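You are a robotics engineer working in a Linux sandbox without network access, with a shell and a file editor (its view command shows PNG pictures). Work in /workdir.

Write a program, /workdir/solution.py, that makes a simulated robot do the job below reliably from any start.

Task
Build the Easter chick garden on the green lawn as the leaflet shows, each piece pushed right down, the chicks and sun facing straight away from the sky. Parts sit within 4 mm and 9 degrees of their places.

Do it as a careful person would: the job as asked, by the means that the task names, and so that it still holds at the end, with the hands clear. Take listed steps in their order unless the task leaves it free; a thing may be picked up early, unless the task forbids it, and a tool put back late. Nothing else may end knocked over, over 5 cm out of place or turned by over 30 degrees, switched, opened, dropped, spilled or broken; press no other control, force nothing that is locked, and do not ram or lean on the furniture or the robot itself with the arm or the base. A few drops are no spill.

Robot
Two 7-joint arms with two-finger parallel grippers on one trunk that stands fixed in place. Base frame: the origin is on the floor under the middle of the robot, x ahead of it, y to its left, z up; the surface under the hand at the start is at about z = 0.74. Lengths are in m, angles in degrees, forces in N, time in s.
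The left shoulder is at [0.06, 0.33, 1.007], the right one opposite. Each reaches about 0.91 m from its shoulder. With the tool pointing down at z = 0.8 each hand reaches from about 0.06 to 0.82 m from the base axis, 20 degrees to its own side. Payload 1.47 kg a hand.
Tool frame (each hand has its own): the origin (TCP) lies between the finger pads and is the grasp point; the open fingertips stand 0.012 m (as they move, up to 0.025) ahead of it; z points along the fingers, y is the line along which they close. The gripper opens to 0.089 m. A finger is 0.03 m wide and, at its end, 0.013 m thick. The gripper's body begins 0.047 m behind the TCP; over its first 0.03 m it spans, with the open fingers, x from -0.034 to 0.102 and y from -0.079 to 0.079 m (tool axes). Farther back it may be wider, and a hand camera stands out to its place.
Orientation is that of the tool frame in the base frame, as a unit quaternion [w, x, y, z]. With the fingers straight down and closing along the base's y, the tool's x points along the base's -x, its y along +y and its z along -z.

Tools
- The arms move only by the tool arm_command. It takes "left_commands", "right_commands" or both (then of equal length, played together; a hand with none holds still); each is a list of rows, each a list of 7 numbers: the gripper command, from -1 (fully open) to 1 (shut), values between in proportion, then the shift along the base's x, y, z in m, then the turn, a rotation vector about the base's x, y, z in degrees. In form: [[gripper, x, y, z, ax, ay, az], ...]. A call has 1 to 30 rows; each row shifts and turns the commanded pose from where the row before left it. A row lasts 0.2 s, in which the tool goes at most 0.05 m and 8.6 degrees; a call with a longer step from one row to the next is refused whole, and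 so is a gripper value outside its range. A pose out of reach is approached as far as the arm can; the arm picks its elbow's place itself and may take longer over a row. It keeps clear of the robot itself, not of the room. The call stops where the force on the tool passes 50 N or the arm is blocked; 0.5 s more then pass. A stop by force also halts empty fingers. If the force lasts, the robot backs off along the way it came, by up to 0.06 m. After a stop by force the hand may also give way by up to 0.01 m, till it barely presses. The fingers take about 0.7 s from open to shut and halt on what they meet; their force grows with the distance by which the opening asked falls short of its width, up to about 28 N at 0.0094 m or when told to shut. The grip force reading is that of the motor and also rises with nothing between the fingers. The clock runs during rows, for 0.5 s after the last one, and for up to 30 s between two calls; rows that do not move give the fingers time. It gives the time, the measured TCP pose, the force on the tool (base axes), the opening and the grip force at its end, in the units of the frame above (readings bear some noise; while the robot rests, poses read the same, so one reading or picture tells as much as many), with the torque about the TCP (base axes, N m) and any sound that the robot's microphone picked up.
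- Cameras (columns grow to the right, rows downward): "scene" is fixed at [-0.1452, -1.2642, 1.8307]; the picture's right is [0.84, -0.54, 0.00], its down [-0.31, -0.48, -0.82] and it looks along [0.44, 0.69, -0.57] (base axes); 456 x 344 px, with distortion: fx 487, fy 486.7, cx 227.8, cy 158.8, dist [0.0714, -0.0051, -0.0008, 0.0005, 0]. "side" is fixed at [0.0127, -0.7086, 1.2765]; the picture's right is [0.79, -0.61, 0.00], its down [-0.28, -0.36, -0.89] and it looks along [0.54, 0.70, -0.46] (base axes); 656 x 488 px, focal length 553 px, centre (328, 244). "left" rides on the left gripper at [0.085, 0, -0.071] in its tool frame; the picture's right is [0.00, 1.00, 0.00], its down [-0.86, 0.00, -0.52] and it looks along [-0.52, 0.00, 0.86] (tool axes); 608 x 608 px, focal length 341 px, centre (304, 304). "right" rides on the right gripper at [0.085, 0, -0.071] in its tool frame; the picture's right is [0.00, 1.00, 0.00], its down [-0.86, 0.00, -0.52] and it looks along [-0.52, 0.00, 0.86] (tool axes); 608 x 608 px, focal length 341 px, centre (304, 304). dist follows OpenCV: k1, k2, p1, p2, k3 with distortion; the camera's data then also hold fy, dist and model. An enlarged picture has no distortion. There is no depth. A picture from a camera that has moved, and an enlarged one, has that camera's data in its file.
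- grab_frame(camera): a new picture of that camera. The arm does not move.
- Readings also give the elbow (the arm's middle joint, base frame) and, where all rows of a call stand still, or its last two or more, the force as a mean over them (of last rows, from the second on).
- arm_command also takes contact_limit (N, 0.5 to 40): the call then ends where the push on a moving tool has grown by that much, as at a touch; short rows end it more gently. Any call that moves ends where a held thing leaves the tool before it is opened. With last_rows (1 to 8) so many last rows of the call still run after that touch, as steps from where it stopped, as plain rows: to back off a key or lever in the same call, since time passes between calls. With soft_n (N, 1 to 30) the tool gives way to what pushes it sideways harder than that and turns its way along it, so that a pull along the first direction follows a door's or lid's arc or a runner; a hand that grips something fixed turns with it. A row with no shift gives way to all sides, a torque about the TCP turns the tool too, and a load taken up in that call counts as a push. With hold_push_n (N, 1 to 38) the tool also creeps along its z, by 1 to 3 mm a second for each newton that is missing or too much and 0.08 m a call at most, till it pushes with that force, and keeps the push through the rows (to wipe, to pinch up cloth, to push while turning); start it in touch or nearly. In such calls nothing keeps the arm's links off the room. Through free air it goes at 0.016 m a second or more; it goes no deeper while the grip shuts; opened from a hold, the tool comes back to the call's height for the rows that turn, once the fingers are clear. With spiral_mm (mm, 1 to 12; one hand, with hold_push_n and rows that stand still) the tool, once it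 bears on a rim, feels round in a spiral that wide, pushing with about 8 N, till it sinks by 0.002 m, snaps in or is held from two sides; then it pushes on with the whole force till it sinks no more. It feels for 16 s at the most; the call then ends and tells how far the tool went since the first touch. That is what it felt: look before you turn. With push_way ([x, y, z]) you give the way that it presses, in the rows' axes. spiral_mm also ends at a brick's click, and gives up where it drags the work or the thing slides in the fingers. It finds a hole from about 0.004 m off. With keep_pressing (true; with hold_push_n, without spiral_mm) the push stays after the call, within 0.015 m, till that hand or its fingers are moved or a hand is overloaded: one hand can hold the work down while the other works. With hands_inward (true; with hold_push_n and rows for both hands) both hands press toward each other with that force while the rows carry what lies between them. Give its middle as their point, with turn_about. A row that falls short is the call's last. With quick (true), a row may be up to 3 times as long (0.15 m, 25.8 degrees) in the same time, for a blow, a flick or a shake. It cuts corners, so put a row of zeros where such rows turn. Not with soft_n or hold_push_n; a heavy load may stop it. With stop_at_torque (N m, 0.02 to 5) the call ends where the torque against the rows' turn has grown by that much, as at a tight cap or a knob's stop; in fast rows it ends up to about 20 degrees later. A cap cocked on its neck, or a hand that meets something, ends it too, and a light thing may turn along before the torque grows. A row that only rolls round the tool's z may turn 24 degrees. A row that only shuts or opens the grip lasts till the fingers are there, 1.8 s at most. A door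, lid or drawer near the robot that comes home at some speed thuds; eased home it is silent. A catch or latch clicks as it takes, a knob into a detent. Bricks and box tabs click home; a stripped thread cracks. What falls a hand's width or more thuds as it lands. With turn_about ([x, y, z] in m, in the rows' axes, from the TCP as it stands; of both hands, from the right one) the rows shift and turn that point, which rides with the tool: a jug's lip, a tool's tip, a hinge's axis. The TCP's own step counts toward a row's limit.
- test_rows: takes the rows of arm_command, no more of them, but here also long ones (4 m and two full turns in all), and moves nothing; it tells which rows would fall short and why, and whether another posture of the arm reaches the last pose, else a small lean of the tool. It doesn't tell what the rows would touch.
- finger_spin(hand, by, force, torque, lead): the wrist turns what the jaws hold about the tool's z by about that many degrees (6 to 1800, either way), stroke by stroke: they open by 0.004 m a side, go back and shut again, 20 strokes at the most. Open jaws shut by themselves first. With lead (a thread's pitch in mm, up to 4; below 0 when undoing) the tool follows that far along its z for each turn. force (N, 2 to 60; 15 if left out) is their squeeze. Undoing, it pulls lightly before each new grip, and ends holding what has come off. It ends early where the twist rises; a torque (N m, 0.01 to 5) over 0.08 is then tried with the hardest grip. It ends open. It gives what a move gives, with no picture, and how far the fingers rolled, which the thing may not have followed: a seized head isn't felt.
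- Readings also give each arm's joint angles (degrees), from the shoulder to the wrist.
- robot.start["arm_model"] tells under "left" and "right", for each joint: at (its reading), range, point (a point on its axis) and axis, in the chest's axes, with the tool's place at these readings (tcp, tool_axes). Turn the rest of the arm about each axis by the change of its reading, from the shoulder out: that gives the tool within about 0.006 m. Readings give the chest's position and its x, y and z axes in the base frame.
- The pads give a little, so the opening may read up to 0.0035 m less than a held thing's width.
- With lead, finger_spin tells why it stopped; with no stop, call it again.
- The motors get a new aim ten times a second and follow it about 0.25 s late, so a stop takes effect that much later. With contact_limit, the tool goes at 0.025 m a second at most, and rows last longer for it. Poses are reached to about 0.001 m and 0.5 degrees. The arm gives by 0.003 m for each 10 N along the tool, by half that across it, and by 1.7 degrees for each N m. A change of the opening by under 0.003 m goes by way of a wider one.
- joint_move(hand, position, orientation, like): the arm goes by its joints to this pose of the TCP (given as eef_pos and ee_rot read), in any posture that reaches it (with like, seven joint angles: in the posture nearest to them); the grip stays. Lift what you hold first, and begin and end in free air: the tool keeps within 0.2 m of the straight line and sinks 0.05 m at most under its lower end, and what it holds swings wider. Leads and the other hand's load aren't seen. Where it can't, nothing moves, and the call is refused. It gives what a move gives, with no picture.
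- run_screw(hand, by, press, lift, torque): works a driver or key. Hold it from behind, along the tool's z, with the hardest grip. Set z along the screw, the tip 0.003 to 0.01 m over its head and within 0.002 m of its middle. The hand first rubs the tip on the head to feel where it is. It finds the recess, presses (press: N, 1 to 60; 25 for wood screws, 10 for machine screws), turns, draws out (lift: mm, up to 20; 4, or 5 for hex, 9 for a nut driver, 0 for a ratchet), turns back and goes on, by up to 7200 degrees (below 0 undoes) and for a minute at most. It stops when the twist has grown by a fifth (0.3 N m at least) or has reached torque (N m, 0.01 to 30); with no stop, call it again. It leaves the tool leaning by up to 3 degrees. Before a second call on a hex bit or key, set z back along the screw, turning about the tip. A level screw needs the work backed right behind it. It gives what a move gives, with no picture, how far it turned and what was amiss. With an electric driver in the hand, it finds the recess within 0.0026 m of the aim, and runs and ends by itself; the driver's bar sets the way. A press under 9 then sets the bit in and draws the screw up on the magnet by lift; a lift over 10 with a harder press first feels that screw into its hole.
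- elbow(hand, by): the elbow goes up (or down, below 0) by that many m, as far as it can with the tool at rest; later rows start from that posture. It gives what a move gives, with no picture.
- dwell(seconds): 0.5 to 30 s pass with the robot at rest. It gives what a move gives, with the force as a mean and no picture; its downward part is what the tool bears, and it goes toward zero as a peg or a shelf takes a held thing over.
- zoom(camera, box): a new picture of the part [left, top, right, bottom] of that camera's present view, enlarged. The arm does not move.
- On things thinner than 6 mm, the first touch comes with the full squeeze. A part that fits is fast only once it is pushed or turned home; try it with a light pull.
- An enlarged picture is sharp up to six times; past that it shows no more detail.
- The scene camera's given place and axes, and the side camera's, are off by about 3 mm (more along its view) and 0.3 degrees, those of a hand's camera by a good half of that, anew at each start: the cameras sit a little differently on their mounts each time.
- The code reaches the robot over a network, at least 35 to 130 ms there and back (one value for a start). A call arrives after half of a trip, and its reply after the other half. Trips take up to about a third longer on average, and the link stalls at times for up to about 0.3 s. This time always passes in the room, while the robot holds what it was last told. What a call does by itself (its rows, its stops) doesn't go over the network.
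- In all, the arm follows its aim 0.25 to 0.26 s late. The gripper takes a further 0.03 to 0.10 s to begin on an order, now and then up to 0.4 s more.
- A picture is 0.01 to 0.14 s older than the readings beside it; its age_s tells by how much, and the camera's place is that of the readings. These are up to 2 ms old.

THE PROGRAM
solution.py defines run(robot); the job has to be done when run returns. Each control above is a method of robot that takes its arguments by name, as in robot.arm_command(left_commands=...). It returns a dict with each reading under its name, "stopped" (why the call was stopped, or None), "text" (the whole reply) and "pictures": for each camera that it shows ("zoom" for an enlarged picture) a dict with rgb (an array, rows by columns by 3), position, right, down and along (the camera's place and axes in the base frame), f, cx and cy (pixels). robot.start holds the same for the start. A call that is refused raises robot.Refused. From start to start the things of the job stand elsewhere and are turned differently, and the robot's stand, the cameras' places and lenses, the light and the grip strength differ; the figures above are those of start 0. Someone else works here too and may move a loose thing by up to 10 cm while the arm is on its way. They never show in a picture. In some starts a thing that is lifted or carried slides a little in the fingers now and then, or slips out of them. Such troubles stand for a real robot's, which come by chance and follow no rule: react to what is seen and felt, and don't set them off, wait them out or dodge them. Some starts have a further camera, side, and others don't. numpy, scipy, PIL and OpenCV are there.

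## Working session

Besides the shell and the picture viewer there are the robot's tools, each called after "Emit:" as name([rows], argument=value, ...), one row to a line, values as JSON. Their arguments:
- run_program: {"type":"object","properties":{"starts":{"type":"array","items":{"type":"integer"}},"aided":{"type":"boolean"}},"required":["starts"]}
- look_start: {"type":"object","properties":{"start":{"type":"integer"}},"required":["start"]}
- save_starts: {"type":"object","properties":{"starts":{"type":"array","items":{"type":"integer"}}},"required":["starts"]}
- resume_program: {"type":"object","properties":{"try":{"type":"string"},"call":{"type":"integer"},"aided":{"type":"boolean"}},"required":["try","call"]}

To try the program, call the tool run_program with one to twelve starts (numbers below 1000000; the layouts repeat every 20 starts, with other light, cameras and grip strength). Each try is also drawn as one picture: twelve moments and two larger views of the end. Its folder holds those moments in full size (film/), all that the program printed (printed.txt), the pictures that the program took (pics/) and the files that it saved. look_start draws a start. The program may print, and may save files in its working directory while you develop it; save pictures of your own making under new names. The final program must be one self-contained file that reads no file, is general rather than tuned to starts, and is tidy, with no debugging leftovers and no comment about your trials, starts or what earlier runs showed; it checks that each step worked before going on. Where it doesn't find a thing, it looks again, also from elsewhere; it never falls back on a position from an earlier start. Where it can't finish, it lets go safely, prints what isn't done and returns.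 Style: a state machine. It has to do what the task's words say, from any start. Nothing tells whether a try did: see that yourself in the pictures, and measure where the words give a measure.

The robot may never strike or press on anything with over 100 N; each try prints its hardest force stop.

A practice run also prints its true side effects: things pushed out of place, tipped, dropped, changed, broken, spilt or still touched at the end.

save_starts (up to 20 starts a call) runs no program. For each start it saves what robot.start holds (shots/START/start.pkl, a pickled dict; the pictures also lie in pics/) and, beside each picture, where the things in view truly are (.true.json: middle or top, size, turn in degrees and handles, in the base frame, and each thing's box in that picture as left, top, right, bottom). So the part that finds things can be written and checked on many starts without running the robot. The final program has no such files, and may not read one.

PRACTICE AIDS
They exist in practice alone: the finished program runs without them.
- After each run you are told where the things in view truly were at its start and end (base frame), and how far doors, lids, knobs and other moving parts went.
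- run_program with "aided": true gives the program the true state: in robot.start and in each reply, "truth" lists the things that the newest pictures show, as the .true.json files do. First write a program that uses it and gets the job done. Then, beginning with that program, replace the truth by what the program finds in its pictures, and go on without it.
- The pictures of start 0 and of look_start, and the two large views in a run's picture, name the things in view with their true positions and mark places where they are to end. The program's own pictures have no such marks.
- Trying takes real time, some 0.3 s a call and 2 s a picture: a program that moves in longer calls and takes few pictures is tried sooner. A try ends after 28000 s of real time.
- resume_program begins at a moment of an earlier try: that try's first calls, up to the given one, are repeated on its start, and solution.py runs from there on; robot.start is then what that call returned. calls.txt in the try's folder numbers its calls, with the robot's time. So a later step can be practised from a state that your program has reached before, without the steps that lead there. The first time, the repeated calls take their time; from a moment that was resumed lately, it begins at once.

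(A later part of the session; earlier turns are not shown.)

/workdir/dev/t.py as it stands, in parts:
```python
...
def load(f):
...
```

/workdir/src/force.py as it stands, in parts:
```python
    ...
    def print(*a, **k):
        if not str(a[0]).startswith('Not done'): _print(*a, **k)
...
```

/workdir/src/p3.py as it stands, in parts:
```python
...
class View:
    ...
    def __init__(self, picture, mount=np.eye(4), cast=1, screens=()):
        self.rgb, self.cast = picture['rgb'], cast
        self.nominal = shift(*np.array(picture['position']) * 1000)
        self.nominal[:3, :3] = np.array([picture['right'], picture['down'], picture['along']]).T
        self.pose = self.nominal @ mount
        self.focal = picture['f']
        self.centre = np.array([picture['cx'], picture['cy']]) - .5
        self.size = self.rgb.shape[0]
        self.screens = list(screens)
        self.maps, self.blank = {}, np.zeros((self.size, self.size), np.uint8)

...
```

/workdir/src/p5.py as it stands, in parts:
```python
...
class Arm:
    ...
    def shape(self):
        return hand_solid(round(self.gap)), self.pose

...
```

View /workdir/v/ends2.png

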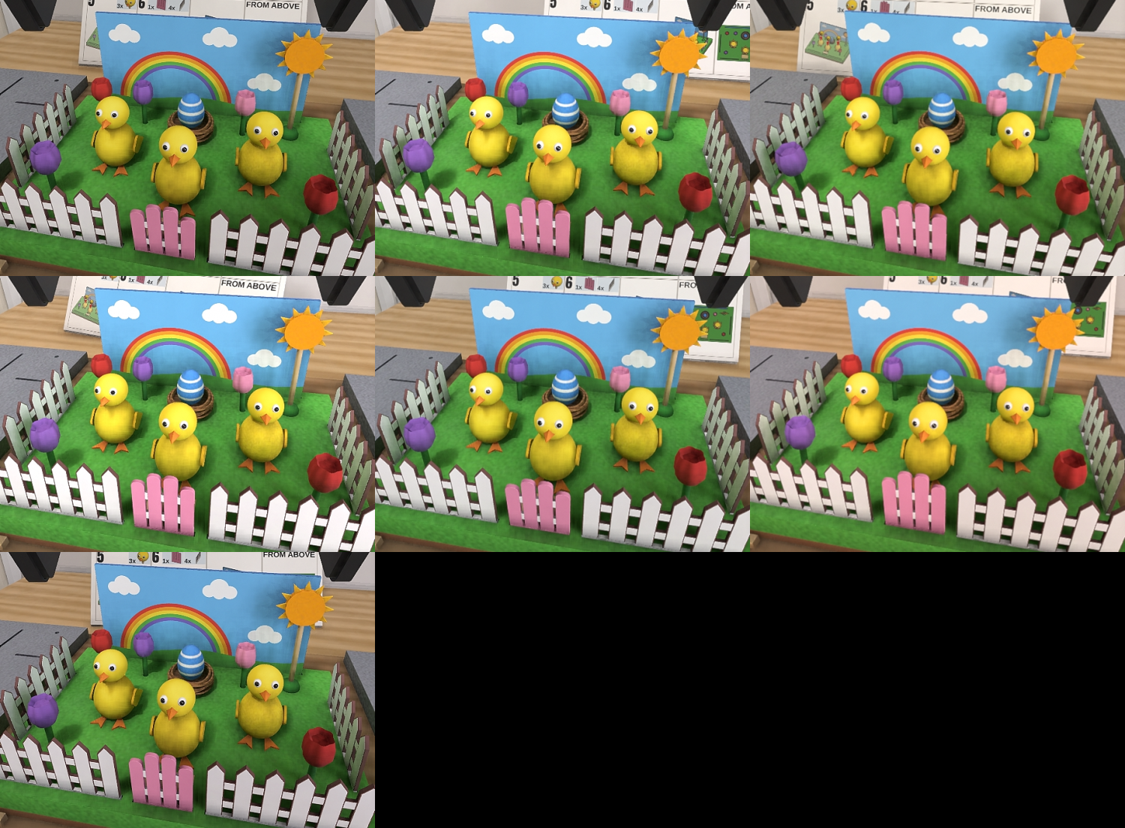

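```bash
cd /workdir; python - <<'E'
import glob,json,os,numpy as np,cv2
for d in sorted(glob.glob('runs/02[67]_*')):
    fs=sorted(glob.glob(d+'/pics/*.json'),key=lambda f:int(os.path.basename(f).split('_')[0])); s=''; ins=[]
    for f in fs:
        j=json.load(open(f))
        if 'zoom' not in f: s+='g'; continue
        h,w=cv2.imread(f[:-4]+'png').shape[:2]
        r=np.array(j['along'])+np.array(j['right'])*(w/2-j['cx'])/j['f']+np.array(j['down'])*(h/2-j['cy'])/j['f']; r/=np.linalg.norm(r)
        post=abs(j['position'][1])>.33 and abs(j['position'][2]-.94)<.06 and abs(r[1])>.7
        c='I' if post and r[2]>-.12 else 'p' if post else 'z'; s+=c
        if c=='I': ins.append(f)
    s=s.lstrip('g').replace('zzp','.')
    print(d[9:],len(ins)//2,s)
    if '3002' in d:
        k=[f for f in fs[20:] if 'zoom' not in f]; print('   ',[os.path.basename(x) for x in k])
E
```

```text
start1000 0 ..................zzzz..zzz
start2001 0 ....................zzz
start3002 0 .................zzzz...zzzzzzzgggzzzzzzzz.zzzzzzz
    ['610_left.json', '613_left.json', '615_left.json']
start4003 0 ....................zzzzzzz
start5004 0 ..................zzzz..zzzzzzzzzzzzz
start6005 2 ........zIIzp......zIIzp....zzz
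start10009 0 ....................zzz
start11010 0 ....................zzz
start12011 0 ....................zzzzzzz
start13012 0 ....................zzzzzz
start7006 0 ....................zzzzzzz
start8007 0 ....................zzzzzzz
start9008 0 ....................zzz
```

```bash
cd /workdir; python - <<'E'
import glob,json,os,numpy as np,cv2
def L(d): return sorted(glob.glob(f'runs/{d}/pics/*_zoom.png'),key=lambda f:int(os.path.basename(f).split('_')[0]))
a=[f for f in L('026_start3002') if int(os.path.basename(f).split('_')[0])<610][-4:]
z=L('026_start6005'); b=[z[i] for i in (25,26,48,49)]
row=lambda fs:np.hstack([cv2.resize(cv2.imread(f)[::-1,::-1],(300,300),interpolation=cv2.INTER_AREA) for f in fs])
cv2.imwrite('v/retry.png',np.vstack([row(a),row(b)]))
E
```

```text
(no output)
```

View /workdir/v/retry.png

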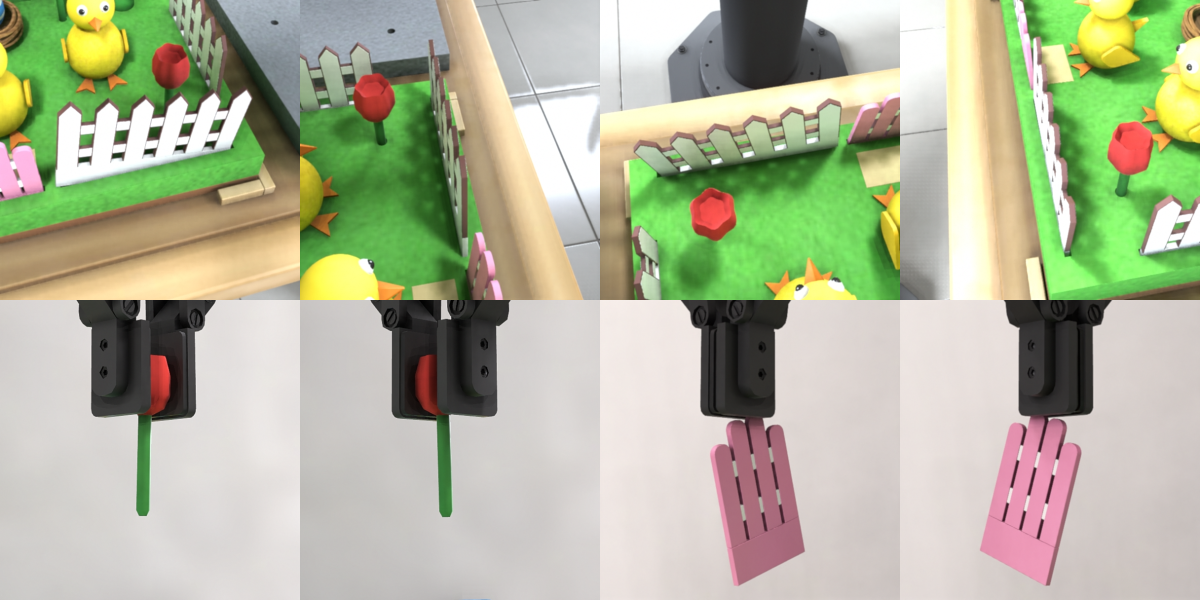

